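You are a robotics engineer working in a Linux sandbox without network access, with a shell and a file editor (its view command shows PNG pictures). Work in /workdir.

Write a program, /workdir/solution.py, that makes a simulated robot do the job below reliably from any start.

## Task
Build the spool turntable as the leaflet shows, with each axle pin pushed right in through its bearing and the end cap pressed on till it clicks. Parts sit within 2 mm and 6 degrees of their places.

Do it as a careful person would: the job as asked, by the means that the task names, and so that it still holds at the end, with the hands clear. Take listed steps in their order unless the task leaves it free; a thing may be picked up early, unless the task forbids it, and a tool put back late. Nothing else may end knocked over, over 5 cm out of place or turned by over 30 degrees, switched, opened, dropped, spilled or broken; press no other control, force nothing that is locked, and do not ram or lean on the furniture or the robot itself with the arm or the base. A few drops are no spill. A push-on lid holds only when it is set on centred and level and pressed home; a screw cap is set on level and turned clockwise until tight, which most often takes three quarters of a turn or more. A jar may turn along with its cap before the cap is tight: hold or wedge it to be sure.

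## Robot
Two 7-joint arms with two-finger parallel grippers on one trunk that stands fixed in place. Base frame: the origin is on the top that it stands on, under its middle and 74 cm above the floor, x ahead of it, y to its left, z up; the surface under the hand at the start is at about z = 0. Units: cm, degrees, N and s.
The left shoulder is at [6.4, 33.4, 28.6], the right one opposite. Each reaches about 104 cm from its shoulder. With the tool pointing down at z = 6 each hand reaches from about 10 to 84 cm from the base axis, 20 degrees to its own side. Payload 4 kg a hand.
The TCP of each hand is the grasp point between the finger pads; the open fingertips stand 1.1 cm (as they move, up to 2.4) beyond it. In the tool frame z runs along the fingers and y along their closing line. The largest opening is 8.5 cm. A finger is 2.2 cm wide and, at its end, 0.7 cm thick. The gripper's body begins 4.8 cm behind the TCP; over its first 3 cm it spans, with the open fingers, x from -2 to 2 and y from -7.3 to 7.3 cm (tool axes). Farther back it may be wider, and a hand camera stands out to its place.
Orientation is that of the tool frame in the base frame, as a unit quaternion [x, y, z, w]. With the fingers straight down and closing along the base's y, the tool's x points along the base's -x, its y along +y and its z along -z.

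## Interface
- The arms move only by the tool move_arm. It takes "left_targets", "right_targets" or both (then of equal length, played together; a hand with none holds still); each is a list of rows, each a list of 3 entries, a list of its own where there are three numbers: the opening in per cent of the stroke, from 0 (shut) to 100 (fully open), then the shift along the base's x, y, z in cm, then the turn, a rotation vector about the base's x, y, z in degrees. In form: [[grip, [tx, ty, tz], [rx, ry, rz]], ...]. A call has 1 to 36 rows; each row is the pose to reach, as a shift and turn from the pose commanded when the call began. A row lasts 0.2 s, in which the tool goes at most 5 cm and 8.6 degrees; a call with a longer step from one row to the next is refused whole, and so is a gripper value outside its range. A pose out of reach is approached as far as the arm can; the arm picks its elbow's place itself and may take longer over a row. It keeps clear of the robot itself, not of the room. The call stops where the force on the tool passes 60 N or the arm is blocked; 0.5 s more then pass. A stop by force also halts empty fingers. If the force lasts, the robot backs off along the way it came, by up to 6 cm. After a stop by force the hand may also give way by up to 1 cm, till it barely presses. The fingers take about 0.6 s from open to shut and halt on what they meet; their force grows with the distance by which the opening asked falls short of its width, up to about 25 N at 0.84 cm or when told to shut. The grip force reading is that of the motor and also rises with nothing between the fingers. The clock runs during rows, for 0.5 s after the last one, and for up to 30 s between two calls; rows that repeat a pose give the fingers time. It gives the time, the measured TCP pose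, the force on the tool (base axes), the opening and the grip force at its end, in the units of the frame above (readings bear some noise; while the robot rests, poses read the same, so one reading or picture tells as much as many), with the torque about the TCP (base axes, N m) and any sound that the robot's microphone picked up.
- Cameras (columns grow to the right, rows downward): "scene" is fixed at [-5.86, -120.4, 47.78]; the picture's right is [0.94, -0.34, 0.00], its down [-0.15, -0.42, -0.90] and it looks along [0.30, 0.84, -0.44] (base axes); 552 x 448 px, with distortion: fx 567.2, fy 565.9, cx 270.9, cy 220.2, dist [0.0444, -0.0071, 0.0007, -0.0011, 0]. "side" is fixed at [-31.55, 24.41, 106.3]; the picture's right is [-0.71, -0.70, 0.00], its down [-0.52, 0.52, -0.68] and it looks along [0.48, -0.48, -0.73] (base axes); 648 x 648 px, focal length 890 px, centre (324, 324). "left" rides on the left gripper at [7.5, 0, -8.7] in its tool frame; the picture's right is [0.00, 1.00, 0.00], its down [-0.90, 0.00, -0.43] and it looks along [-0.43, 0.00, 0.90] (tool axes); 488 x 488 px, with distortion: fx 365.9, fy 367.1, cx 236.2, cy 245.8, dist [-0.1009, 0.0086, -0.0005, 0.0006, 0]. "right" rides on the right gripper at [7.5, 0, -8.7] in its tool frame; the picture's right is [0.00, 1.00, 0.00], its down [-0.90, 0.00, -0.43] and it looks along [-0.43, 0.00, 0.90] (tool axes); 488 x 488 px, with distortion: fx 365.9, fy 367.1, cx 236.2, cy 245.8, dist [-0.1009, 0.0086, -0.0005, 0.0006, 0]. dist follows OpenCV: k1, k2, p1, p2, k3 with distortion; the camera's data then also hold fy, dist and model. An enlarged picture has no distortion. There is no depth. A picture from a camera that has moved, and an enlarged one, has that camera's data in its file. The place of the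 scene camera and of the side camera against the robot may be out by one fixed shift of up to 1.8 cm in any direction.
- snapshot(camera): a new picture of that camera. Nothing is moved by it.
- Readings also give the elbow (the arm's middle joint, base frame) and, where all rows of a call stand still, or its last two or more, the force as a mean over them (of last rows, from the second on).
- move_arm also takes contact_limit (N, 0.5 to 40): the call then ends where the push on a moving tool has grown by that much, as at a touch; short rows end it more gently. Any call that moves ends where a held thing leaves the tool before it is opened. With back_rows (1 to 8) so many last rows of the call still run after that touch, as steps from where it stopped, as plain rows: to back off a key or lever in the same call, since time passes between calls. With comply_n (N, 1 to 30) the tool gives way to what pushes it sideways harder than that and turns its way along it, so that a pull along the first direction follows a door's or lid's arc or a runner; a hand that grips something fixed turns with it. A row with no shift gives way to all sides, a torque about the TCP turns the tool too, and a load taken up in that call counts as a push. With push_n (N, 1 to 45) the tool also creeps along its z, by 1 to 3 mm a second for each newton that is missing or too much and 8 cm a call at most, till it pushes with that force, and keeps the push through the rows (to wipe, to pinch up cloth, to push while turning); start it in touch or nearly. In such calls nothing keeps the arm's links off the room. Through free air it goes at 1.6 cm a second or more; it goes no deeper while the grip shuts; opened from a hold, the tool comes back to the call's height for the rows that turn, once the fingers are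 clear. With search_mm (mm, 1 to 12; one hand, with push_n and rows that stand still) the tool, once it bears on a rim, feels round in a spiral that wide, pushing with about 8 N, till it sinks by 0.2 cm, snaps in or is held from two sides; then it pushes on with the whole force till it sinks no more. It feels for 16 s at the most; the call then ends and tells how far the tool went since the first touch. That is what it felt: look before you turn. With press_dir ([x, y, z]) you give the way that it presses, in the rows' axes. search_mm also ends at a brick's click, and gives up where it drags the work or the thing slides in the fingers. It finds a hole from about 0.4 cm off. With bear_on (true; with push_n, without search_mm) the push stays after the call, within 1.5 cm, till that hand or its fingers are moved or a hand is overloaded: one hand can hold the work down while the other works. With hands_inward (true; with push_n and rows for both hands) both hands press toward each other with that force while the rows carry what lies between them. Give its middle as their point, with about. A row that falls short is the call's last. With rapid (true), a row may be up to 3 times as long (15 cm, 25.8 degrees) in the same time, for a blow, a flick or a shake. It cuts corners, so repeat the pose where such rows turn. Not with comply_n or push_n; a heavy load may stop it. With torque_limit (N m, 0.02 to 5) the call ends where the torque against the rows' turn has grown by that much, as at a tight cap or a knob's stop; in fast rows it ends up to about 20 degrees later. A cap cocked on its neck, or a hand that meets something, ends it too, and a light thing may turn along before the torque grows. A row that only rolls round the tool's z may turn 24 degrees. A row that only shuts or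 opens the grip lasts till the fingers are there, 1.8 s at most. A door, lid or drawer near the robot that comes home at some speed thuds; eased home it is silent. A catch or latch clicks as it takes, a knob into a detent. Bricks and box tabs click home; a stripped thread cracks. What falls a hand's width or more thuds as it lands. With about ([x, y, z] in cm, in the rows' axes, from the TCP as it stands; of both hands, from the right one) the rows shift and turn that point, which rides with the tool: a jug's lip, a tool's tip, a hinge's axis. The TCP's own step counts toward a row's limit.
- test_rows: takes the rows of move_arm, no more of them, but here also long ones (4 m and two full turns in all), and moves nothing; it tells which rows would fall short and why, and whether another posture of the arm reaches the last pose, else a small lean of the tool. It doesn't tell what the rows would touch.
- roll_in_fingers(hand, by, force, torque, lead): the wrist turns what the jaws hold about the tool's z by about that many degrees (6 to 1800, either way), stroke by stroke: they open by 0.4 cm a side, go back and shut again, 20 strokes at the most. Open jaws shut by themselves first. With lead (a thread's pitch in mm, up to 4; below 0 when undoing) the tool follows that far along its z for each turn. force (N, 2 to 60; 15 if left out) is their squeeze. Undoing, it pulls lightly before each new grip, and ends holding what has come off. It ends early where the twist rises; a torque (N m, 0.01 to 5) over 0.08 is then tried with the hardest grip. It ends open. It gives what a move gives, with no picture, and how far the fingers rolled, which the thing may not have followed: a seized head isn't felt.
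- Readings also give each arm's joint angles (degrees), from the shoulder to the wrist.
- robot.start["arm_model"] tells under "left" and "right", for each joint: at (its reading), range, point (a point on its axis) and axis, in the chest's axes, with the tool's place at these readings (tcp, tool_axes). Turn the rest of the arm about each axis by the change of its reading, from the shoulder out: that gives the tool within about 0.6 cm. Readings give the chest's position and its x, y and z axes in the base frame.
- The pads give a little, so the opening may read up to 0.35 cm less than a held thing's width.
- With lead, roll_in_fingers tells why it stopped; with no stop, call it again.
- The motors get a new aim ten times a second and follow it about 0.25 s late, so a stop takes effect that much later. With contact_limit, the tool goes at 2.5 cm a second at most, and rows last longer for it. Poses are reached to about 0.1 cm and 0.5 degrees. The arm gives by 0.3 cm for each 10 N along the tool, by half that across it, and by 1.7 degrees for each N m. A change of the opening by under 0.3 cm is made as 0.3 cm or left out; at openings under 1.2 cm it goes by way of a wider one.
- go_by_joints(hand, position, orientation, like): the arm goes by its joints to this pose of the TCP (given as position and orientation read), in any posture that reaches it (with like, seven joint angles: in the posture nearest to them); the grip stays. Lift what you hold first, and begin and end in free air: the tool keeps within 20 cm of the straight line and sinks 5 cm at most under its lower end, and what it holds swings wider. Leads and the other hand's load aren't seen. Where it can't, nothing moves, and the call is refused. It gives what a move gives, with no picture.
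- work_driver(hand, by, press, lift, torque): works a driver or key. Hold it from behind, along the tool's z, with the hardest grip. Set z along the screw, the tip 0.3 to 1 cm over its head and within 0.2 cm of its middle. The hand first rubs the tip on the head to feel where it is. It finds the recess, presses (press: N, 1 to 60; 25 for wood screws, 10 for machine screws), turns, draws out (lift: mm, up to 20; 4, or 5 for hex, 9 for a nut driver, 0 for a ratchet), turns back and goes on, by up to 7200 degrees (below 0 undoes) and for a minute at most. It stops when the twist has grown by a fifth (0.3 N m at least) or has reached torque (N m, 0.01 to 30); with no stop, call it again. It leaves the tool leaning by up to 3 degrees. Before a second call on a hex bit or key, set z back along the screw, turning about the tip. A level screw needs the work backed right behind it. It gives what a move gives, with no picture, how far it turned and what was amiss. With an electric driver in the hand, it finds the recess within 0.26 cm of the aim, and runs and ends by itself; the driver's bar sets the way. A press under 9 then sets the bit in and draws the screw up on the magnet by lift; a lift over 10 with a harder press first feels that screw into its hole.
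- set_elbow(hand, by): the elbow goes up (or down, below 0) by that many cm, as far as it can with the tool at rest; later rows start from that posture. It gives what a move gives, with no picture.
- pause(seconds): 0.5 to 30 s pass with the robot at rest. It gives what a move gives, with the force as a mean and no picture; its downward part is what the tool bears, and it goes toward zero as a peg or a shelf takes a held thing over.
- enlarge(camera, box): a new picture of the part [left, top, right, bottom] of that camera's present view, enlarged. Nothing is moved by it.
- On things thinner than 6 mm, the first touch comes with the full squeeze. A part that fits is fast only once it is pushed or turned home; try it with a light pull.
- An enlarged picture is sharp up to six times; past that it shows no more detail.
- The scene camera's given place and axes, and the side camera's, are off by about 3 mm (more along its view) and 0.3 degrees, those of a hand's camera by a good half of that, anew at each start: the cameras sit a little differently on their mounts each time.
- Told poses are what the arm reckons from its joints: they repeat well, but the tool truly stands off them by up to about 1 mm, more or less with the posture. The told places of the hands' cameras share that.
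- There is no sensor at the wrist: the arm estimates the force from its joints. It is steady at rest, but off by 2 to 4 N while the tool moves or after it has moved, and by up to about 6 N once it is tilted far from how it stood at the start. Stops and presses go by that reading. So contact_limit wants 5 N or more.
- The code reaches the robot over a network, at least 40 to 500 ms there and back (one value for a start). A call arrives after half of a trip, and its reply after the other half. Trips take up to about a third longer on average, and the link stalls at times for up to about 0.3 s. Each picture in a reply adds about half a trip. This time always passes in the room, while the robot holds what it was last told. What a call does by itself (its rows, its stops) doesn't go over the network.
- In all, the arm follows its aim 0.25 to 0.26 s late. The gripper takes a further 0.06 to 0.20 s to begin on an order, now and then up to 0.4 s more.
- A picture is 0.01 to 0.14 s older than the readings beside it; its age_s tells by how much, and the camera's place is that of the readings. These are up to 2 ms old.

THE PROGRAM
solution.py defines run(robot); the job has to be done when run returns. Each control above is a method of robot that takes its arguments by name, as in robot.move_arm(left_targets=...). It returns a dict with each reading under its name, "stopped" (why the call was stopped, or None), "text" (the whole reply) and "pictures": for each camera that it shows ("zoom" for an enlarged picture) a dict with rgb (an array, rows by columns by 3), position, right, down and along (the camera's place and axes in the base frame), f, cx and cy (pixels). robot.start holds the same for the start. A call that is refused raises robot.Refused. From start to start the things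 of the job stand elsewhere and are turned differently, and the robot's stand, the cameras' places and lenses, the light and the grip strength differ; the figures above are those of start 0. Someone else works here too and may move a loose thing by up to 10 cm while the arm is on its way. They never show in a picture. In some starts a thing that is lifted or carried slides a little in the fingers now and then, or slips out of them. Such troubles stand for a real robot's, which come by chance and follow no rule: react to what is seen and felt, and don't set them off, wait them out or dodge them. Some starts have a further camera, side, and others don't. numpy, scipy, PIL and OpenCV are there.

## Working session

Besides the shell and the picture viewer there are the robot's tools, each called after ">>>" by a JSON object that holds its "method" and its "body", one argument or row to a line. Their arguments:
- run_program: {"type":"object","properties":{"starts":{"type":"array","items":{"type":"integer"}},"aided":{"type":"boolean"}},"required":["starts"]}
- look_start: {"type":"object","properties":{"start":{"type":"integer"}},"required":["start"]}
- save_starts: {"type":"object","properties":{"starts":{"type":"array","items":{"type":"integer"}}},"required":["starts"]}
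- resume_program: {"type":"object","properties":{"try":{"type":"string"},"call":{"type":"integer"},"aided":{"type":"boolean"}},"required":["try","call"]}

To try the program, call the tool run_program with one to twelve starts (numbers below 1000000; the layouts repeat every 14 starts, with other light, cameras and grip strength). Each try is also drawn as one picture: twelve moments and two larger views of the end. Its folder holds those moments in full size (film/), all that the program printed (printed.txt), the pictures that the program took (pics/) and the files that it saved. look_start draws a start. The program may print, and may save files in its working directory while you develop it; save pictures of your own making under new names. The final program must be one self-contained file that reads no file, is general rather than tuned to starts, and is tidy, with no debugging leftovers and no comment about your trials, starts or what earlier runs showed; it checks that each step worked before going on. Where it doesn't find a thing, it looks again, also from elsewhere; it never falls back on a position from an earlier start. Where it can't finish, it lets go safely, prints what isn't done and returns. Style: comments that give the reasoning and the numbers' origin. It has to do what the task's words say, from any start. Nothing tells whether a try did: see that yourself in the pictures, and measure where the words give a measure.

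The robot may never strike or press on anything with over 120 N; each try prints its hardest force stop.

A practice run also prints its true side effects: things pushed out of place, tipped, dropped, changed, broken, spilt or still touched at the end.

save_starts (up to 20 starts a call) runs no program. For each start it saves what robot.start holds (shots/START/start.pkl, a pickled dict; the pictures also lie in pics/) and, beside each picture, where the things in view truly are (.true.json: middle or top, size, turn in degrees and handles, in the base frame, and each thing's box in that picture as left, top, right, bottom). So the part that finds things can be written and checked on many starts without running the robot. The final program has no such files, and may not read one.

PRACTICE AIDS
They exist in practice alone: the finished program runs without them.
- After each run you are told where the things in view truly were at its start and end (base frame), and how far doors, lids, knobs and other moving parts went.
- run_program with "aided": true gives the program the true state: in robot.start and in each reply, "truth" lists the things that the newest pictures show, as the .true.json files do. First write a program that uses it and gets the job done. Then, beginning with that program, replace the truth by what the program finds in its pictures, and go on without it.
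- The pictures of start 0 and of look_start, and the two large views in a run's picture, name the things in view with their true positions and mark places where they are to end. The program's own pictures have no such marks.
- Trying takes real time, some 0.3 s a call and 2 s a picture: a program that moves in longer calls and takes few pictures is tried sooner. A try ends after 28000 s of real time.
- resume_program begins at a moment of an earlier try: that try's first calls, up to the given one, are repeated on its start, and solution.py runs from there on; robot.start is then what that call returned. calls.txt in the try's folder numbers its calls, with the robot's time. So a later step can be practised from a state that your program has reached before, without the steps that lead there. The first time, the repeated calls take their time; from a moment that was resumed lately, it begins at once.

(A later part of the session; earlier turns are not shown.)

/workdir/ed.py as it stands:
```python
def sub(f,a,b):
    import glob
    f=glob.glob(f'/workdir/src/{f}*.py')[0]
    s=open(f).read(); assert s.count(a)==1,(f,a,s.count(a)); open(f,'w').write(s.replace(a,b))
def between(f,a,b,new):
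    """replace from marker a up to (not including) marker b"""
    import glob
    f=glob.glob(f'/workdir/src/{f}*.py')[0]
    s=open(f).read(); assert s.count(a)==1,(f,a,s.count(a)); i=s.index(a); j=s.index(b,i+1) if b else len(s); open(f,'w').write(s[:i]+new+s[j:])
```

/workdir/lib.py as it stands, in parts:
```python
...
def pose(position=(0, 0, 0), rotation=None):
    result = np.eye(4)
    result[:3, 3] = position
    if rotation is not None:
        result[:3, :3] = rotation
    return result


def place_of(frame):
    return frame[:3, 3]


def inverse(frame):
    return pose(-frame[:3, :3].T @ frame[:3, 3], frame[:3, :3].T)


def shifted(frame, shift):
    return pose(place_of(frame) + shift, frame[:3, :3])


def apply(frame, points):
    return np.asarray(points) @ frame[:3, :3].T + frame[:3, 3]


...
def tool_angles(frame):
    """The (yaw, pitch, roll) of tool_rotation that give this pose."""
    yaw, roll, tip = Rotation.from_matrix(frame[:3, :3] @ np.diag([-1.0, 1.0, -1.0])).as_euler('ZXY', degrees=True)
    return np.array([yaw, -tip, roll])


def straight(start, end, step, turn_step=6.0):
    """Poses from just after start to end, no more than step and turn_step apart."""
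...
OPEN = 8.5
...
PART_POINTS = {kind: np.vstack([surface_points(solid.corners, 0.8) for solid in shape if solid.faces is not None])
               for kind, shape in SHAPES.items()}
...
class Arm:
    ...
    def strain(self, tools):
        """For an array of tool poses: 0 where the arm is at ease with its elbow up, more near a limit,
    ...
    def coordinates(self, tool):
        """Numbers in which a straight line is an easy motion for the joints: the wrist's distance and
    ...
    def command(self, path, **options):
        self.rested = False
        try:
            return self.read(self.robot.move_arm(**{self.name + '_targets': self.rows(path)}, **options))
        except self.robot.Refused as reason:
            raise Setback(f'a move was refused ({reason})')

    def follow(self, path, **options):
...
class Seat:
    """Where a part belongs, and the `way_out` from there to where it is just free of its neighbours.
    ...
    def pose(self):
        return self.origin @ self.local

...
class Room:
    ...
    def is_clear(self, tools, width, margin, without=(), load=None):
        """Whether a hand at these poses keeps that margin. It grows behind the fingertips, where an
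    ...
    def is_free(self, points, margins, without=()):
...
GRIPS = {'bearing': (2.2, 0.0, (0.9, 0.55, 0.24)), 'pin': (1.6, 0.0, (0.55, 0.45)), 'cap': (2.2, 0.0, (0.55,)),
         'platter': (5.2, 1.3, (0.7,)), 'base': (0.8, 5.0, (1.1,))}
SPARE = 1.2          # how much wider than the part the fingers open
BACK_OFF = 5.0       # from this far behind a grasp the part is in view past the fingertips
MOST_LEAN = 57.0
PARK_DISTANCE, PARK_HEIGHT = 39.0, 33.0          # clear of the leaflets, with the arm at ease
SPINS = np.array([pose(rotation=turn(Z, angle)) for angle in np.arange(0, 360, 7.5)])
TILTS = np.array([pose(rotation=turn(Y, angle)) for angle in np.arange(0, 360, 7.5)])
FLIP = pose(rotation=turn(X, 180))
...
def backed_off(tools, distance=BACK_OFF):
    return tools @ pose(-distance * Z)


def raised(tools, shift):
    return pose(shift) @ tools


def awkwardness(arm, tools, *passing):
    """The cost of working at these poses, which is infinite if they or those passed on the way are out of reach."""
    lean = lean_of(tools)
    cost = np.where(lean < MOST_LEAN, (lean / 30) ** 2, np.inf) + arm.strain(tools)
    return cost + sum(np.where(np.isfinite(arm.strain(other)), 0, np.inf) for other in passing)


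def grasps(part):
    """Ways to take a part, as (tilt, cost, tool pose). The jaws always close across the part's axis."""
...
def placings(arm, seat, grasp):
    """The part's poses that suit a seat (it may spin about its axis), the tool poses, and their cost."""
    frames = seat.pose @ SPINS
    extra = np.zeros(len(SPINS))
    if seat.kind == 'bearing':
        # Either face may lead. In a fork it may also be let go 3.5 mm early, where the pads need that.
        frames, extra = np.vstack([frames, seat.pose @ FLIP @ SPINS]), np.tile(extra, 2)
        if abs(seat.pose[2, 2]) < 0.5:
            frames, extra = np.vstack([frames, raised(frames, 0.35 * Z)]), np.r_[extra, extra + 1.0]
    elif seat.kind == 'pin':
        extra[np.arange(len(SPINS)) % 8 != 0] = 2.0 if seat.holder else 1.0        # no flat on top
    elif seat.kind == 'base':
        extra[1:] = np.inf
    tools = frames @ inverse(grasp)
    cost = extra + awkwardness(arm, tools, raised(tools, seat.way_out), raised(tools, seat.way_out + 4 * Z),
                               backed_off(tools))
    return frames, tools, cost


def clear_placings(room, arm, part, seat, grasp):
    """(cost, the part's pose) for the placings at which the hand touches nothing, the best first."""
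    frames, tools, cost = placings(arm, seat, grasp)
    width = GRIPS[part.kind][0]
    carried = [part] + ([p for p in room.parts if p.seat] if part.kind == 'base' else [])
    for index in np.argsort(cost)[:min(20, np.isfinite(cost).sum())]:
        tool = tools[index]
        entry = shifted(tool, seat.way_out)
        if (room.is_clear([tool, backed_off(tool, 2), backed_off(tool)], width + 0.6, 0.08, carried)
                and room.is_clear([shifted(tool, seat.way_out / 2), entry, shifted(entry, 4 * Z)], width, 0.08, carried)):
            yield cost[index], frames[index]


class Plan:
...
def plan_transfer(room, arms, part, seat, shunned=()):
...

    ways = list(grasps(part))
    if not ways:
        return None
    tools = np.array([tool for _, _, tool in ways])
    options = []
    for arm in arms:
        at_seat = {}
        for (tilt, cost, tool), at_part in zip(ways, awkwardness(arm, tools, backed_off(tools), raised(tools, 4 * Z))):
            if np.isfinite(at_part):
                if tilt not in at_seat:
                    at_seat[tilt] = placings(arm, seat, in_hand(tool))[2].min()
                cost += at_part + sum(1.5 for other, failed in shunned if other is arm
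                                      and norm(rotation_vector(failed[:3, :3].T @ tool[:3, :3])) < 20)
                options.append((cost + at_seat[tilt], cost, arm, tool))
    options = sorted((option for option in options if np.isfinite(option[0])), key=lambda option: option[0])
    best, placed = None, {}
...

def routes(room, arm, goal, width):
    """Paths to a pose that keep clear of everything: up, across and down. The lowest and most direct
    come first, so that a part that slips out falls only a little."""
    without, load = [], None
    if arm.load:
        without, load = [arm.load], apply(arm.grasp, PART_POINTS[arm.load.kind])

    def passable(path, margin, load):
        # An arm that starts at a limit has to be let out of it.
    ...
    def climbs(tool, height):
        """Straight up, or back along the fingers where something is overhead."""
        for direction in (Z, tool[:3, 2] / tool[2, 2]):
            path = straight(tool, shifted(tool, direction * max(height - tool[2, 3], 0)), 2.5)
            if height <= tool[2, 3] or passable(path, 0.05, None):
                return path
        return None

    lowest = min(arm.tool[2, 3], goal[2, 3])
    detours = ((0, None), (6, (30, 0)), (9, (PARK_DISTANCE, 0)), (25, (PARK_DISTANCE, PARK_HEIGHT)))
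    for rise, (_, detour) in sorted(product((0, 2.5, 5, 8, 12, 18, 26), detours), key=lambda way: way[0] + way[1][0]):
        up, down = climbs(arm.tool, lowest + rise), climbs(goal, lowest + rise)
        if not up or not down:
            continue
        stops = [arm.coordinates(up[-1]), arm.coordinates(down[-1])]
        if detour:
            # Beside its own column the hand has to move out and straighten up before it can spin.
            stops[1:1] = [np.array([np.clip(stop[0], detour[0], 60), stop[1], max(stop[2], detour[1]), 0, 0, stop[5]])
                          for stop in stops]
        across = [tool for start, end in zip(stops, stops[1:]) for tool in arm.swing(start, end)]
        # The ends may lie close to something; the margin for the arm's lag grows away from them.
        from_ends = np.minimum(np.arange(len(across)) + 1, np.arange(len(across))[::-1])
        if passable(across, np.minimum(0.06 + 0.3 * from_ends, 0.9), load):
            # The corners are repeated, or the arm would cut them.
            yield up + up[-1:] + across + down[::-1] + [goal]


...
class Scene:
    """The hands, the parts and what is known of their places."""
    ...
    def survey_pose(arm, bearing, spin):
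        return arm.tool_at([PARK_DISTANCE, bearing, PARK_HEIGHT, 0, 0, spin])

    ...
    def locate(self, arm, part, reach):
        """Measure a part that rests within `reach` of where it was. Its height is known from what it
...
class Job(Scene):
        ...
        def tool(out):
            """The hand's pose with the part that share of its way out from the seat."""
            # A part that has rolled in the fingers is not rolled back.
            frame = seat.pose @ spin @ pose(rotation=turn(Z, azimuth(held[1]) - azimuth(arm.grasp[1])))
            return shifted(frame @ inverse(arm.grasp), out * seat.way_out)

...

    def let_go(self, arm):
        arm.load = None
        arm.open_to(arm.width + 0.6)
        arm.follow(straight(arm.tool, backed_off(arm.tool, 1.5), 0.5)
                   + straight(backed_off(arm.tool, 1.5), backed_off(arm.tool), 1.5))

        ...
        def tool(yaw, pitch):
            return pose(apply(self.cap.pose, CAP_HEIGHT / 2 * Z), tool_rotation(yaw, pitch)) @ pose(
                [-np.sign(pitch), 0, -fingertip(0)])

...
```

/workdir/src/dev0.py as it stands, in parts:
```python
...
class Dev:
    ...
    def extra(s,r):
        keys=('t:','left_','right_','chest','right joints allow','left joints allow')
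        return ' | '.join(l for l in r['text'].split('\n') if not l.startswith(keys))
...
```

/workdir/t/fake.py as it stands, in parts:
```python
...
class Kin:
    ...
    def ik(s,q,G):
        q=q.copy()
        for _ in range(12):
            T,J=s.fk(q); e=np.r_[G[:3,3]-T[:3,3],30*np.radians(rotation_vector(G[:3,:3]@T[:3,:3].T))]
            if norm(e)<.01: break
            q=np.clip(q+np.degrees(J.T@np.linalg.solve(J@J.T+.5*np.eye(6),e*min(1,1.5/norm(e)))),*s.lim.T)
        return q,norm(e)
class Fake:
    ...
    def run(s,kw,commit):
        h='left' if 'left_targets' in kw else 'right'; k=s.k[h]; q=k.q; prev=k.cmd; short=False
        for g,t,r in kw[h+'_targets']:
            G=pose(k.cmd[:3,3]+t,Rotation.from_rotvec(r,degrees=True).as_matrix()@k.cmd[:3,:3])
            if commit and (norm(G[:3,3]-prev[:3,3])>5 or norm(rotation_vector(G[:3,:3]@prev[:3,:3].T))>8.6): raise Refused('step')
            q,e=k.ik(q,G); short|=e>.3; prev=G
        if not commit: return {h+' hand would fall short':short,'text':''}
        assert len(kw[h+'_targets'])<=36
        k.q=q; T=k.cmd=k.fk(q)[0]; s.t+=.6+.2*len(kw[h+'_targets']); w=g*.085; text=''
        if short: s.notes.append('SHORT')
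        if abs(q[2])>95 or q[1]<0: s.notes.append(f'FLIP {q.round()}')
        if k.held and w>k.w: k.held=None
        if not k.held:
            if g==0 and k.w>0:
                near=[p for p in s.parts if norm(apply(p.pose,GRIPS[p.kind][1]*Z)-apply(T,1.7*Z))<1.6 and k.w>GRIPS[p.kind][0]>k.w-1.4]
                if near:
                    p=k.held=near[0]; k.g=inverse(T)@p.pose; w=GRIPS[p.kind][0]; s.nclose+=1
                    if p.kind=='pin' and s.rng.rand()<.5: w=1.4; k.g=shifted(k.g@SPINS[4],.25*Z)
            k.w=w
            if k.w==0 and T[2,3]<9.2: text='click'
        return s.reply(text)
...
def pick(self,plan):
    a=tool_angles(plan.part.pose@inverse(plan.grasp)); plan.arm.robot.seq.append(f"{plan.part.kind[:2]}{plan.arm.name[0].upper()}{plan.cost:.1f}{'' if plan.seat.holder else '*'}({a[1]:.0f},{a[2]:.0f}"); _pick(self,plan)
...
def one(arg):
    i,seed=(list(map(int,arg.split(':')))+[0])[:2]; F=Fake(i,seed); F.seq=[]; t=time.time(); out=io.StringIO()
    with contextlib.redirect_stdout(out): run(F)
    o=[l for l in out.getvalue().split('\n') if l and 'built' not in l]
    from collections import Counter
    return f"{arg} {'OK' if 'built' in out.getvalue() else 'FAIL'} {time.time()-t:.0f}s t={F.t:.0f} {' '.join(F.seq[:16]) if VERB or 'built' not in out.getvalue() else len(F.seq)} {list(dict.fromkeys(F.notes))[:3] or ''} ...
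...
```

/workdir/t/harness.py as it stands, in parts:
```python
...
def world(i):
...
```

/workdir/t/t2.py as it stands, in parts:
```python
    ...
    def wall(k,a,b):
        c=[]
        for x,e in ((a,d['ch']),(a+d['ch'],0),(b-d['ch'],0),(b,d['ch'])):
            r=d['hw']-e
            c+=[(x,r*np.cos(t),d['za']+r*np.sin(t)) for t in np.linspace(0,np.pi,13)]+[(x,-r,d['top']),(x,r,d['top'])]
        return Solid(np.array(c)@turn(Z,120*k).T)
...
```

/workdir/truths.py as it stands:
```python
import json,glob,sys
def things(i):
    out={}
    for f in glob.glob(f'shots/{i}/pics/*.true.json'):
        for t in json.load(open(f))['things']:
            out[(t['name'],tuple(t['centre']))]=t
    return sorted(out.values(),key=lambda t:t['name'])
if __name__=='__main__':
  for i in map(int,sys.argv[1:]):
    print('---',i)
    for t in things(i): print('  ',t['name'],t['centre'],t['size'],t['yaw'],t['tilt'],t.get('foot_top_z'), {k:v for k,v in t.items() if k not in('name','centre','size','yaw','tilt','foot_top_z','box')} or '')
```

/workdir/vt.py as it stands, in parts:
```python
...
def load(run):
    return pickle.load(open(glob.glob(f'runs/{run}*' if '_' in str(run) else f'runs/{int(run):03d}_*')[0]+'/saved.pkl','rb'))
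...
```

```bash
cd /workdir; ./py plotlay.py; export OMP_NUM_THREADS=1 OPENBLAS_NUM_THREADS=1; time ./py t/fake.py 0 1 2 3 4 5 6 7 8 9 10 11 12 13
```

```text
0 FAIL 14s t=287 beR0.2(7,-7>7,-0) beR0.3(-0,-7>-0,7) beR0.5(7,-7>7,7) piL3.8(0,0 piL4.5(0,0 piL4.6(-15,0 piR4.8(15,0 piL5.3(0,0 piL6.0(0,0 piL6.1(-15,0 piR6.3(15,0 piL6.8(0,0 piL7.5(0,0 piL7.6(-15,0 piR7.8(15,0 piL8.3(0,0  ['20xthe left hand has no way to the pin.', '5xthe fingers closed to 0.0 cm on the pin.', '1xGiving up: too much went wrong.']
1 FAIL 14s t=356 beL0.0(0,0 beL0.1(-0,-7 beR0.2(7,0>8,-0) beR0.3(7,0>7,7) beR0.6(15,0>15,7) piL0.0(0,0 piL0.8(-0,0 piL1.5(0,0 piL0.0(0,0 piL0.8(0,0>-0,0) piL2.7(-7,0 piL3.5(-22,0 piL4.0(15,0 piL4.2(-7,0 piL5.0(-22,0 piL5.2(0,0  ['2xthe left hand has no way to the bearing.', '13xthe left hand has no way to the pin.', '10xthe fingers closed to 0.0 cm on the pin.', '1xGiving up: too much went wrong.']
2 OK 12s t=340 27  ['1xthe left hand has no way to the bearing.', '1xthe left hand has no way to the pin.', '16xthe left hand cannot get out of the way.']
3 FAIL 12s t=501 beL0.0(0,0 beL0.1(-0,-7 beR0.3(7,0>8,-8) beR0.9(7,0>8,15) beR1.5(22,0>22,7) piL2.1(0,0 piL2.1(0,0 piL2.9(0,0 piL3.4(0,0>-0,22!) piL3.5(-22,0 piL3.6(0,0>0,8!) piL4.3(22,0 piL5.0(-22,0 piL5.8(22,0 piL6.5(-22,0 piL7.3(22,0  ['2xthe left hand has no way to the bearing.', '3xthe left hand has no way to the pin.', '20xthe fingers closed to 0.0 cm on the pin.', '1xGiving up: too much went wrong.']
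4 FAIL 9s t=226 beL0.0(0,0 beL0.0(-0,0>-0,-0) beL0.1(-0,0>-0,0) beL0.1(7,0>7,-0) piL0.0(0,0 piL0.4(-7,0>-8,0) piL0.8(0,0 piL1.5(0,0 piL1.6(15,0>15,0)  ['1xthe left hand has no way to the bearing.', '3xthe left hand has no way to the pin.', '1xGiving up: no hand can fit axle pin 3.']
5 FAIL 4s t=415 beR0.3(8,8>8,0) beR0.3(-7,-7>-8,8) beR0.4(-7,-7>-8,-8) piR2.8(-7,0>-7,7!) piR4.3(22,0 piR5.8(22,0 piR7.3(22,0 piR8.8(22,0 piR10.3(22,0 piR11.8(22,0 piR13.3(22,0 piR14.8(22,0 piR16.3(22,0 piR17.8(22,0 piR19.3(22,0 piR20.8(22,0  ['25xthe fingers closed to 0.0 cm on the pin.', '1xGiving up: too much went wrong.']
6 FAIL 5s t=197 beL0.0(0,0>0,-0) beL0.0(0,0>0,0) beL0.0(0,0>0,-0) piL0.1(0,0>0,-0) piL1.2(7,0>7,-0)  ['1xGiving up: no hand can fit axle pin 1.']
7 FAIL 12s t=788 beL0.0(0,0 beL0.0(-0,0>-0,0) beL0.1(-0,0>-0,-0) beL0.2(7,0>7,-0) piL0.0(0,0>-0,0) piL0.4(-7,0>-8,23!) piL1.6(-15,0 piL2.4(15,0 piL3.1(-15,0 piL3.9(15,0 piR4.3(-15,0 piL4.6(-15,0 piR4.9(15,0 piL5.4(15,0 piR5.8(-15,0 piL6.1(-15,0  ['1xthe left hand has no way to the bearing.', '24xthe fingers closed to 0.0 cm on the pin.', '1xGiving up: too much went wrong.']
8 OK 6s t=309 14  ['4xthe left hand cannot get out of the way.', '1xthe left hand has no way to the cap.']
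9 FAIL 6s t=204 beL0.1(0,0 beL0.2(-0,-7 beR0.2(7,0>7,-8) beR0.3(7,-7>7,7) beR0.5(15,0>15,-0) piL0.4(8,0 piL1.2(-7,0>-8,-0) piL2.9(0,0>-0,7!)  ['2xthe left hand has no way to the bearing.', '1xthe left hand has no way to the pin.', '1xGiving up: no hand can fit axle pin 2.']
10 FAIL 13s t=212 beR0.3(7,-7>8,8) beR0.3(7,0>8,-8) beL0.7(0,0 beL0.8(-0,-7 beR1.1(22,0>22,-0) piL2.3(0,0 piL3.1(-0,0 piL3.5(7,0>7,15!) piL3.8(0,0 piL4.6(-0,0 piR4.8(15,0 piL5.2(0,0 piL5.6(23,0 piL6.1(-0,0 piR6.3(15,0 piL6.4(-23,0  ['2xthe left hand has no way to the bearing.', '19xthe left hand has no way to the pin.', '4xthe left hand cannot get out of the way.', '1xGiving up: too much went wrong.']
11 FAIL 15s t=242 beL0.0(0,0 beL0.0(-0,0>-0,0) beL0.1(-0,0>-0,0) beL0.1(-0,-7>-0,-7) piL0.2(0,0 piL0.8(0,0>-0,-0) piL1.2(7,0>7,-0) piR4.9(7,0 piR6.4(7,0 piR7.9(7,0 piR9.4(7,0 piR10.9(7,0 piR12.4(7,0 piR13.9(7,0 piR15.4(7,0 piR16.9(7,0  ['1xthe left hand has no way to the bearing.', '1xthe left hand has no way to the pin.', '23xthe left hand cannot get out of the way.', '1xGiving up: too much went wrong.']
12 FAIL 13s t=282 beL0.0(0,0 beL0.1(-0,-7 beR0.6(15,0>15,-0) beL1.0(15,8>15,7) beL1.1(23,0>23,-0) piL0.0(0,0 piL0.0(0,0>0,0) piL1.6(-15,0 piL2.4(15,0 piL2.4(15,0 piL3.1(-15,0 piL3.1(-15,0 piL3.4(8,0  ['2xthe left hand has no way to the bearing.', '2xthe left hand has no way to the pin.', '4xthe fingers closed to 0.0 cm on the pin.', '17xas it is held, the pin cannot be brought to its place.', '1xGiving up: too much went wrong.']
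13 FAIL 7s t=215 beL0.0(0,0 beL0.1(-0,-7 beR0.3(7,0>8,8) beL0.9(15,8>15,-0) beL0.9(15,8>15,7) piL0.1(0,0>0,0) piL3.4(-7,0>-7,30!)  ['2xthe left hand has no way to the bearing.', '1xGiving up: no hand can fit axle pin 3.']
real	1m12.806s
user	2m21.803s
sys	0m0.188s
```

View /workdir/pics/m.png

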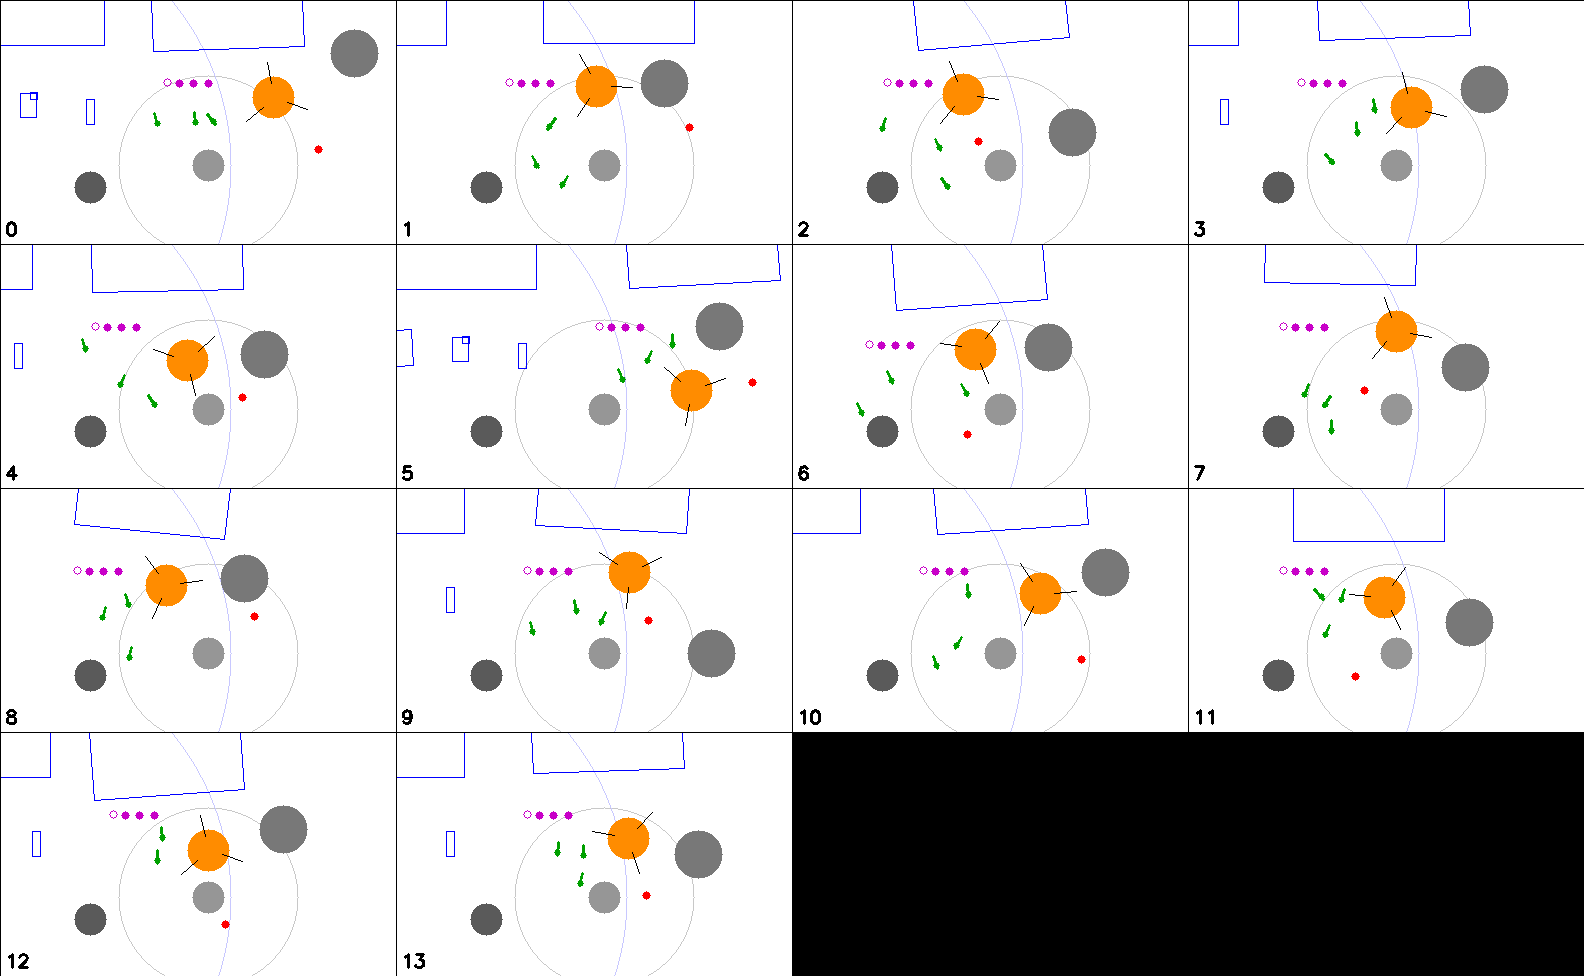

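```bash
cd /workdir; cat > t/t13.py <<'E'
from harness import *
arms,room,P=world(4)
L=arms[0]
print(L.shoulder)
for b,s in [(45,30),(20,0),(0,0),(-20,0),(-40,-110),(-65,0)]:
    T=Scene.survey_pose(L,b,s); print(b,s,place_of(T),tool_angles(T),L.strain(T),room.is_clear([T],8.5,.9))
for s in (-150,-90,0,90,150):
    print(s,[int(room.is_clear([Scene.survey_pose(L,b,s)],8.5,.9)) for b in range(60,-91,-10)])
print(room.heights.max())
for i in range(14):
    print(i,[(t['centre'],t['size'],t['yaw']) for t in things(i) if t['name']=='leaflet'])
E
./py t/t13.py
```

```text
[ 6.   33.01 28.57]
45 30 [33.577 60.587 33.   ] [-105.   -0.    0.] 0.0 True
20 0 [42.648 46.349 33.   ] [-160.   -0.    0.] 0.0 True
0 0 [45.   33.01 33.  ] [180.  -0.   0.] 0.0 True
-20 0 [42.648 19.671 33.   ] [160.  -0.   0.] 0.0 True
-40 -110 [35.876  7.941 33.   ] [30. -0.  0.] 0.0 True
-65 0 [22.482 -2.336 33.   ] [115.  -0.   0.] 0.0 True
-150 [1, 1, 1, 1, 1, 1, 1, 1, 1, 1, 1, 1, 1, 1, 1, 0]
-90 [1, 1, 1, 1, 1, 1, 1, 1, 1, 1, 1, 1, 1, 1, 1, 0]
0 [1, 1, 1, 1, 1, 1, 1, 1, 1, 1, 1, 1, 1, 1, 1, 0]
90 [1, 1, 1, 1, 1, 1, 1, 1, 1, 1, 1, 1, 1, 1, 1, 0]
150 [1, 1, 1, 1, 1, 1, 1, 1, 1, 1, 1, 1, 1, 1, 1, 0]
28.0
0 [([48.1, -38.3, 13.3], [42.0, 19.3, 26.5], -88.0), ([48.9, 17.0, 13.3], [42.0, 19.3, 26.5], -90.0)]
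1 [([49.5, -36.9, 13.3], [42.0, 19.3, 26.5], -90.0), ([48.9, 32.0, 13.3], [42.0, 19.3, 26.5], -90.0)]
2 [([49.4, -30.3, 13.3], [42.0, 19.3, 26.5], -85.0)]
3 [([51.0, -32.1, 13.3], [42.0, 19.3, 26.5], -88.0), ([48.9, 32.0, 13.3], [42.0, 19.3, 26.5], -90.0)]
4 [([48.6, -21.5, 13.3], [42.0, 19.3, 26.5], -89.0), ([48.9, 37.0, 13.3], [42.0, 19.3, 26.5], -90.0)]
5 [([50.5, -60.2, 13.3], [42.0, 19.3, 26.5], -87.0), ([48.9, 7.0, 13.3], [42.0, 19.3, 26.5], -90.0)]
6 [([44.7, -24.3, 13.3], [42.0, 19.3, 26.5], -86.0)]
7 [([50.6, -17.3, 13.3], [42.0, 19.3, 26.5], -91.0)]
8 [([49.4, -17.5, 13.3], [42.0, 19.3, 26.5], -96.0)]
9 [([50.1, -35.3, 13.3], [42.0, 19.3, 26.5], -93.0), ([48.9, 27.0, 13.3], [42.0, 19.3, 26.5], -90.0)]
10 [([50.1, -35.7, 13.3], [42.0, 19.3, 26.5], -86.0), ([48.9, 27.0, 13.3], [42.0, 19.3, 26.5], -90.0)]
11 [([46.9, -25.2, 13.3], [42.0, 19.3, 26.5], -90.0)]
12 [([44.1, -21.4, 13.3], [42.0, 19.3, 26.5], -86.0), ([48.9, 32.0, 13.3], [42.0, 19.3, 26.5], -90.0)]
13 [([50.8, -33.9, 13.3], [42.0, 19.3, 26.5], -88.0), ([48.9, 27.0, 13.3], [42.0, 19.3, 26.5], -90.0)]
```

```bash
cd /workdir; python3 truths.py 2 8 | grep -v leaflet; ls shots/2/pics runs/017_start2 runs/013_start10 | head -40
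```

```text
--- 2
   axle pin [11.8, -15.6, 0.7] [1.4, 1.6, 3.5] -155.0 90 [0.0, 1.4] 
   axle pin [1.0, -17.5, 0.7] [1.4, 1.6, 3.5] -141.0 90 [0.0, 1.4] 
   axle pin [17.4, -0.4, 0.7] [1.4, 1.6, 3.5] 165.0 90 [0.0, 1.4] 
   ball bearing [28.9, -4.8, 1.5] [2.2, 2.2, 0.7] 0.0 90 [0.3, 2.7] 
   ball bearing [28.9, -8.8, 1.5] [2.2, 2.2, 0.7] 0.0 90 [0.3, 2.7] 
   ball bearing [28.9, -12.8, 1.5] [2.2, 2.2, 0.7] 0.0 90 [0.3, 2.7] 
   ball bearing [29.0, -1.4, 1.6] [2.2, 2.2, 0.7] -90.0 0 [1.2, 1.9] 
   end cap [12.8, -26.8, 0.8] [2.2, 2.2, 1.5] -71.0 0 [0.0, 1.5] 
   platter [15.2, -52.8, 1.1] [13.6, 13.6, 2.2] -169.0 0 [0.0, 2.2] 
   turntable base [25.7, -22.5, 3.0] [12.2, 12.2, 6.0] 112.0 0 [0.0, 6.0] 
--- 8
   axle pin [20.7, -10.4, 0.7] [1.4, 1.6, 3.5] -164.0 90 [0.0, 1.4] 
   axle pin [6.0, -11.1, 0.7] [1.4, 1.6, 3.5] 165.0 90 [0.0, 1.4] 
   axle pin [17.1, -3.8, 0.7] [1.4, 1.6, 3.5] 166.0 90 [0.0, 1.4] 
   ball bearing [28.9, 0.2, 1.5] [2.2, 2.2, 0.7] 0.0 90 [0.3, 2.7] 
   ball bearing [28.9, -3.8, 1.5] [2.2, 2.2, 0.7] 0.0 90 [0.3, 2.7] 
   ball bearing [28.9, -7.8, 1.5] [2.2, 2.2, 0.7] 0.0 90 [0.3, 2.7] 
   ball bearing [29.0, 3.6, 1.6] [2.2, 2.2, 0.7] -90.0 0 [1.2, 1.9] 
   end cap [16.3, -45.7, 0.8] [2.2, 2.2, 1.5] 170.0 0 [0.0, 1.5] 
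   platter [26.8, -42.8, 1.1] [13.6, 13.6, 2.2] 174.0 0 [0.0, 2.2] 
   turntable base [25.0, -21.3, 3.0] [12.2, 12.2, 6.0] 7.0 0 [0.0, 6.0] 
runs/013_start10:
calls.txt
film
film.png
log.txt
pics
printed.txt
rec.pkl
solution.py

runs/017_start2:
calls.txt
film
film.png
log.txt
pics
printed.txt
rec.pkl
solution.py

shots/2/pics:
000_left.json
000_left.png
000_left.true.json
000_right.json
000_right.png
000_right.true.json
000_scene.json
000_scene.png
000_scene.true.json
000_side.json
000_side.png
000_side.true.json
```

```bash
cd /workdir; cat > t/t14.py <<'E'
import json,cv2,numpy as np
ims=[]
for i in (2,6,11):
    ts=json.load(open(f'shots/{i}/pics/000_side.true.json'))['things']
    b=[t['box'] for t in ts if t['name'] in('turntable base','ball bearing')]
    b=np.array(b); l,t_,r,bt=int(b[:,0].min())-30,int(b[:,1].min())-30,int(b[:,2].max())+30,int(b[:,3].max())+30
    im=cv2.imread(f'shots/{i}/pics/000_side.png')[max(t_,0):bt,max(l,0):r]
    ims.append(cv2.resize(im,(450,450),interpolation=cv2.INTER_CUBIC))
cv2.imwrite('pics/m.png',np.hstack(ims))
E
python3 t/t14.py 2>&1 | tail -2
```

```text
(no output)
```

View /workdir/pics/m.png

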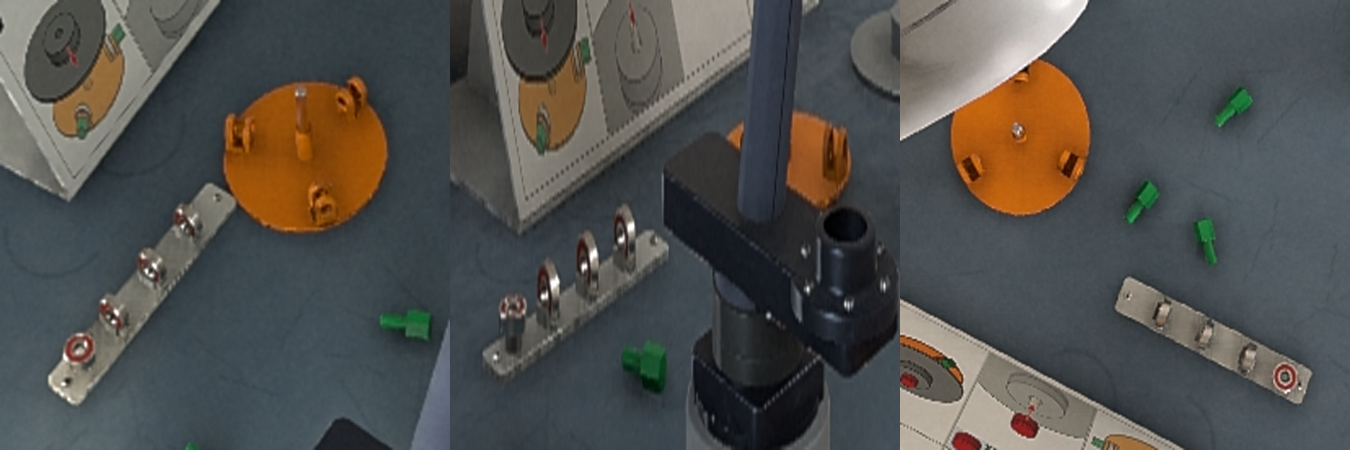

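```bash
cd /workdir
cat > /tmp/e.py <<'E'
from ed import *
between(6,"    lowest = min(arm.tool[2, 3], goal[2, 3])","        across = [tool for",'''    # The detours straighten the hand up and keep the wrist between two distances from the shoulder:
    # beside its column the hand cannot spin, and far out it would meet the leaflets or the wall.
    detours = ((0, None), (6, (30, 60, 0)), (9, (PARK_DISTANCE, 60, 0)), (14, (PARK_DISTANCE, PARK_DISTANCE, PARK_HEIGHT)))
    lowest = max(min(arm.tool[2, 3], goal[2, 3]), TRAVEL_HEIGHT)
    for rise, (_, detour) in sorted(product((0, 3, 7, 12, 18, 24), detours), key=lambda way: way[0] + way[1][0]):
        up, down = climbs(arm.tool, lowest + rise), climbs(goal, lowest + rise)
        if not up or not down:
            continue
        stops = [arm.coordinates(up[-1]), arm.coordinates(down[-1])]
        if detour:
            stops[1:1] = [np.array([np.clip(stop[0], *detour[:2]), stop[1], max(stop[2], detour[2]), 0, 0, stop[5]])
                          for stop in stops]
''')
sub(6,"MOST_LEAN = 57.0\n","MOST_LEAN = 57.0\nTRAVEL_HEIGHT = 10.0          # fingers and load then pass over the post, wherever someone has put the base\nBASE_LIFT = 0.7               # the base is carried just over the rack's plate\n")
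sub(6,"backed_off(tools), raised(tools, 4 * Z))):","backed_off(tools), raised(tools, 7 * Z))):")
sub(6,"""    elif seat.kind == 'base':
        extra[1:] = np.inf
""","")
sub(6,"""    width = GRIPS[part.kind][0]
    carried = [part] + ([p for p in room.parts if p.seat] if part.kind == 'base' else [])
""","""    width = GRIPS[part.kind][0]
""")
sub(6,"width + 0.6, 0.08, carried)","width + 0.6, 0.08, [part])")
sub(6,"width, 0.08, carried)","width, 0.08, [part])")
sub(6,"def routes(room",'''def carrying(start, end, step=2.0, turn_step=15.0):
    """The base's poses on its way from one place on the table to another."""
    start, end = shifted(start, BASE_LIFT * Z), shifted(end, BASE_LIFT * Z)
    return np.array([start] + straight(start, end, step, turn_step))


def plan_base_move(room, arms, base, frame):
    """The best way to take the base by its post, with all that is on it, to that pose; or None."""
    carried = [base] + [part for part in room.parts if part.seat]
    frames = carrying(base.pose, frame)
    load = np.vstack([apply(inverse(base.pose) @ part.pose, PART_POINTS[part.kind]) for part in carried])
    points = np.vstack([apply(passed, load) for passed in frames])
    if not room.is_free(points, np.full(len(points), 0.3), carried):
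        return None
    holds = np.array([inverse(base.pose) @ tool for _, _, tool in grasps(base)])
    tools = frames @ holds[:, None]
    options = [(cost, arm, path) for arm in arms
               for cost, path in zip(awkwardness(arm, tools, backed_off(tools)).max(1), tools) if np.isfinite(cost)]
    for cost, arm, path in sorted(options, key=lambda option: option[0])[:40]:
        if room.is_clear([*path, *backed_off(path[[0, -1]])], GRIPS['base'][0] + SPARE, 0.3, carried):
            return Plan(cost, arm, base, Seat('base', 'a handier place', frame, BASE_LIFT * Z),
                        inverse(path[0]) @ frames[0])
    return None


def routes(room''')
sub(8,"    def let_go(self, arm):",'''    def move_base(self, plan):
        arm = plan.arm
        self.pick(plan)
        path = carrying(self.base.pose, plan.seat.pose, 0.8, 5.0) @ inverse(arm.grasp)
        try:
            arm.follow([shifted(arm.tool, BASE_LIFT / 2 * Z), path[0], *path, path[-1]])
        finally:
            # Whatever happened on the way, the base goes down where it is.
            lift = self.base.pose[2, 3]
            arm.command(straight(arm.tool, shifted(arm.tool, -lift * Z), 0.2))
            self.let_go(arm)
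        self.locate(arm, self.base, 0.8)

    def let_go(self, arm):''')
E
python3 /tmp/e.py; sed -i 's/apply(T,1.7\*Z))<1.6/apply(T,1.7*Z))<2.0/' t/fake.py; export OMP_NUM_THREADS=1 OPENBLAS_NUM_THREADS=1;  ./py t/fake.py -v 0 1 2 3 4 5 6 7 8 9 10 11 12 13
```

```text
0 OK 5s t=333 beR0.2(7,-7>7,-0) beR0.3(-0,-7>-0,7) beR0.5(7,-7>7,7) piL3.8(0,0>-0,-30!) piL4.5(0,0>-0,37!) piR4.8(15,0>15,-7!) beR0.2(7,0>8,0) plR0.1(7,0>7,0) caR0.1(8,0>8,0)  
1 FAIL 12s t=231 beL0.0(0,0>-0,0) beL0.0(0,0>0,-0) beL0.1(-7,0>-7,0) piL0.0(0,0 piL0.8(-0,0>-0,-0) piL1.2(-7,0 piL1.6(-15,0>-15,0) piL2.7(-7,0 piL3.8(0,0 piL4.2(-7,0 piL5.2(0,0 piL5.7(-7,0 piL6.8(0,0 piL7.2(-7,0 piL8.2(0,0 piL8.7(-7,0  ['25xthe left hand has no way to the pin.', '1xGiving up: too much went wrong.']
2 OK 7s t=344 beL0.0(0,0>0,-0) beL0.0(0,0>0,0) beL0.0(0,0>0,-0) piL0.0(0,0 piL0.4(-7,0>-8,0) piL0.8(0,0>-0,-0) piL0.8(0,0>-0,-8!) beL0.0(0,0>-0,0) plR0.5(7,0>8,-0) caL0.5(15,0>15,-0)  ['1xthe left hand has no way to the pin.']
3 FAIL 14s t=305 beL0.0(0,0>0,-0) beL0.1(0,0>0,7) beL0.3(-7,0>-7,-7) piL2.1(0,0 piL2.1(0,0 piL2.9(0,0>-0,-8!) piL3.4(0,0>-0,22!) piL3.5(-22,0>-22,0) beL0.1(7,-0>8,-0) plR0.6(15,0  ['2xthe left hand has no way to the pin.', '23xas it is held, the platter cannot be brought to its place.', '1xGiving up: too much went wrong.']
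4 FAIL 7s t=209 beL0.0(0,0>0,-0) beL0.0(0,0>0,0) beL0.1(8,0>8,-0) piL0.0(0,0 piL0.4(-7,0>-8,-0) piL0.8(0,0>-0,-0)  ['1xthe left hand has no way to the pin.', '1xGiving up: no hand can fit axle pin 3.']
5 FAIL 3s t=207 beR0.3(8,8>8,0) beR0.3(-7,-7>-8,8) beR0.4(-7,-7>-8,-8) piR2.8(-7,0>-7,7!) piR4.3(22,0>22,0)  ['1xGiving up: no hand can fit axle pin 2.']
6 FAIL 5s t=208 beL0.0(0,0>0,-0) beL0.0(0,0>0,0) beL0.0(0,0>0,-0) piL0.1(0,0>0,-0) piL1.2(7,0>7,-0)  ['1xGiving up: no hand can fit axle pin 1.']
7 FAIL 14s t=303 beL0.0(0,0>0,0) beL0.0(0,0>0,0) beL0.2(-7,0>-7,0) piL0.0(0,0>-0,0) piL0.4(-7,0>-8,23!) piL1.6(-15,0>-15,0) beL0.0(0,0>-0,0) plR0.4(7,0  ['25xas it is held, the platter cannot be brought to its place.', '1xGiving up: too much went wrong.']
8 OK 5s t=319 beL0.0(0,0>0,-0) beL0.0(0,0>0,0) beL0.0(0,0>0,-0) piL0.0(0,0>0,0) piL0.0(0,0>0,8!) piL0.8(0,0>-0,-0) beL0.0(-0,0>0,-0) plR0.4(8,0>8,0) caL0.6(-15,0 caR0.9(15,0>15,0)  ['1xthe left hand has no way to the cap.']
9 FAIL 4s t=227 beL0.1(0,0>0,-7) beL0.1(0,0>0,7) beR0.2(7,0>8,7) piL0.4(8,0 piL1.2(-7,0>-8,-0) piL2.9(0,0>-0,7!)  ['1xthe left hand has no way to the pin.', '1xGiving up: no hand can fit axle pin 2.']
10 OK 8s t=361 beR0.3(7,-7>8,8) beR0.3(7,0>8,-8) beL0.7(0,0>0,15) piL2.3(0,0 piL3.1(-0,0>-0,-15!) piL3.5(7,0 piR4.8(15,0>15,-15!) piL5.0(7,0>7,15!) beR0.5(15,0>15,0) plR0.5(15,0>15,0) caR0.5(8,0>8,0)  ['2xthe left hand has no way to the pin.']
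11 FAIL 12s t=320 beL0.0(0,0>0,-0) beL0.0(0,0>0,-0) beL0.1(0,0>0,-8) piL0.2(0,0 piL0.8(0,0>-0,-0) piL1.2(7,0>7,-0) piR4.9(7,0>7,-38!) beL0.0(0,0>-0,0) plR0.8(15,-0  ['1xthe left hand has no way to the pin.', '24xas it is held, the platter cannot be brought to its place.', '1xGiving up: too much went wrong.']
12 FAIL 15s t=313 beL0.0(0,0>0,-0) beL0.1(-7,0>-7,0) beL0.6(15,0>15,7) piL0.0(0,0 piL0.0(0,0>-0,0) piL1.6(-15,0>-15,0) piL3.1(0,0 piL4.6(0,0 piL4.9(8,0 piL6.1(0,0 piL6.4(8,0 piL6.5(22,0>22,15!) beL0.0(0,0>-0,0) plR1.2(23,0  ['6xthe left hand has no way to the pin.', '19xas it is held, the platter cannot be brought to its place.', '1xGiving up: too much went wrong.']
13 FAIL 5s t=215 beL0.0(0,0>0,0) beL0.2(0,0>0,7) beR0.3(7,0 beR0.3(-7,0 beL0.6(15,0>15,-7) piL0.1(0,0>0,0) piL3.4(-7,0>-7,30!)  ['2xthe left hand cannot get out of the way.', '1xGiving up: no hand can fit axle pin 3.']
```

```bash
cd /workdir; cat > t/t15.py <<'E'
import sys; sys.argv=sys.argv[:]
from fake import *
_r=Scene.route; N=[0]
def route(self,arm,goal):
    ok=_r(self,arm,goal)
    if not ok and N[0]<3:
        N[0]+=1; w=max(arm.width, arm.grip * OPEN / 100)
        k=arm.robot.k[arm.name]
        ps=list(islice(routes(self.room,arm,goal,w),4))
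        print('FAIL',arm.name,'load',arm.load and arm.load.kind,'from',arm.coordinates(arm.tool).round(),'to',arm.coordinates(goal).round(),place_of(goal).round(1),'paths',len(ps),'q',k.q.round(),'strain',arm.strain(goal),'clear',self.room.is_clear([goal],w,.05,[arm.load]),file=sys.stderr)
        for p in ps[:2]:
            q=k.q
            for i,G in enumerate(p):
                q,e=k.ik(q,G)
                if e>.3: print('  short at',i,len(p),q.round(),file=sys.stderr); break
            else: print('  fine in full',len(p),file=sys.stderr)
    return ok
Scene.route=route
for a in sys.argv[1:]:
    N[0]=0; print(one(a)[:20])
E
./py t/t15.py 1 3 4 7 8 13
```

```text
1 FAIL 13s t=231 beL
3 FAIL 15s t=305 beL
4 FAIL 7s t=209 beL0
7 FAIL 16s t=303 beL
8 OK 6s t=319 10  ['
13 FAIL 5s t=215 beLFAIL left load None from [ 68. -71.   8.  -3.  -7. -21.] to [  54.  -96.    8.    0.   -0. -113.] [  0.1 -21.    7.6] paths 0 q [68. 63. -9. 43.  6. 67. 19.] strain 0.0 clear True
FAIL left load None from [ 62. -75.   8.   0.  -0.  43.] to [  53. -101.    8.    7.   -2.   72.] [ -0.7 -20.6   7.6] paths 0 q [ 78.  54.   6.  63.  -6.  64. -39.] strain 0.0 clear True
FAIL left load None from [ 65. -70.   8.  -6. -14. -22.] to [  53. -101.    8.    7.   -2.   72.] [ -0.7 -20.6   7.6] paths 0 q [ 66.  60. -12.  53.   6.  54.  19.] strain 0.0 clear True
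FAIL left load None from [ 70. -81.   8.   4. -10. -25.] to [ 62. -76.   8.   0.  -0. -94.] [ 21.  -27.    7.6] paths 0 q [ 85.  68.  17.  33. -13.  70.  29.] strain 0.0 clear True
FAIL left load None from [ 69. -81.  11.   4. -10. -25.] to [ 48. -89.   8.   0.   0. -48.] [  6.6 -15.4   7.6] paths 0 q [ 85.  65.  17.  34. -13.  72.  29.] strain 0.0 clear True
FAIL right load platter from [ 36. -62.   5.  13.   8. -58.] to [ 19. -14.  11.   0.  15.  -1.] [ 16.7 -35.7  11.3] paths 0 q [-52.  34.  13. 123. -34.  37. -27.] strain inf clear True
FAIL left load None from [ 62. -77.   8.  -7.   0.  89.] to [ 51. -89.   8.   0.   0. -59.] [  7.  -18.1   7.6] paths 0 q [ 88.  55.  24.  65. -30.  66. -73.] strain 0.0 clear True
FAIL left load pin from [ 48. -93.   5.  -7.  -0. -87.] to [ 69. -67.   8.   7.  -1.  86.] [ 36.8 -29.7   7.6] paths 0 q [ 71.  47. -34.  98.  26.  43.  65.] strain 0.024723028619415027 clear True
FAIL left load pin from [ 48. -93.   5.  -7.  -0. -87.] to [ 65. -67.   8.   7.  -8.  86.] [ 36.8 -29.4   7.6] paths 0 q [ 71.  47. -34.  98.  26.  43.  65.] strain 0.0 clear True
FAIL left load pin from [ 48. -93.   5.  -7.  -0. -87.] to [ 61. -67.   8.   6. -15.  87.] [ 36.7 -29.2   7.5] paths 0 q [ 71.  47. -34.  98.  26.  43.  65.] strain 0.0 clear True
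FAIL left load pin from [  44.  -92.    5.   -0.    0. -103.] to [ 67. -72.   7.  -0.  -0. -11.] [ 26.2 -30.9   7.5] paths 0 q [ 82.  39. -15. 107.  16.  36.  89.] strain 0.0 clear True
FAIL left load pin from [  44.  -92.    5.   -0.    0. -103.] to [ 66. -76.   7.   7.  -1.  -7.] [ 25.9 -30.9   7.5] paths 0 q [ 82.  39. -15. 107.  16.  36.  89.] strain 0.0 clear True
FAIL left load None from [39. 45. 33.  0. -0. 30.] to [ 70. -81.   8.  -2. -15.  -9.] [ 16.3 -43.9   7.7] paths 0 q [  6.  19.  71.  91. -18.  83.  -9.] strain 0.029192937853700356 clear True
FAIL left load None from [ 70. -82.   8.   1.  -7. 100.] to [39. 45. 33.  0. -0. 30.] [33.6 60.6 33. ] paths 0 q [ 85.  68.  13.  32. -12.  73. -96.] strain 0.0 clear True
FAIL left load None from [ 70. -82.  11.   1.  -7. 100.] to [39. 45. 33.  0. -0. 30.] [33.6 60.6 33. ] paths 0 q [ 85.  66.  13.  31. -12.  76. -96.] strain 0.0 clear True
```

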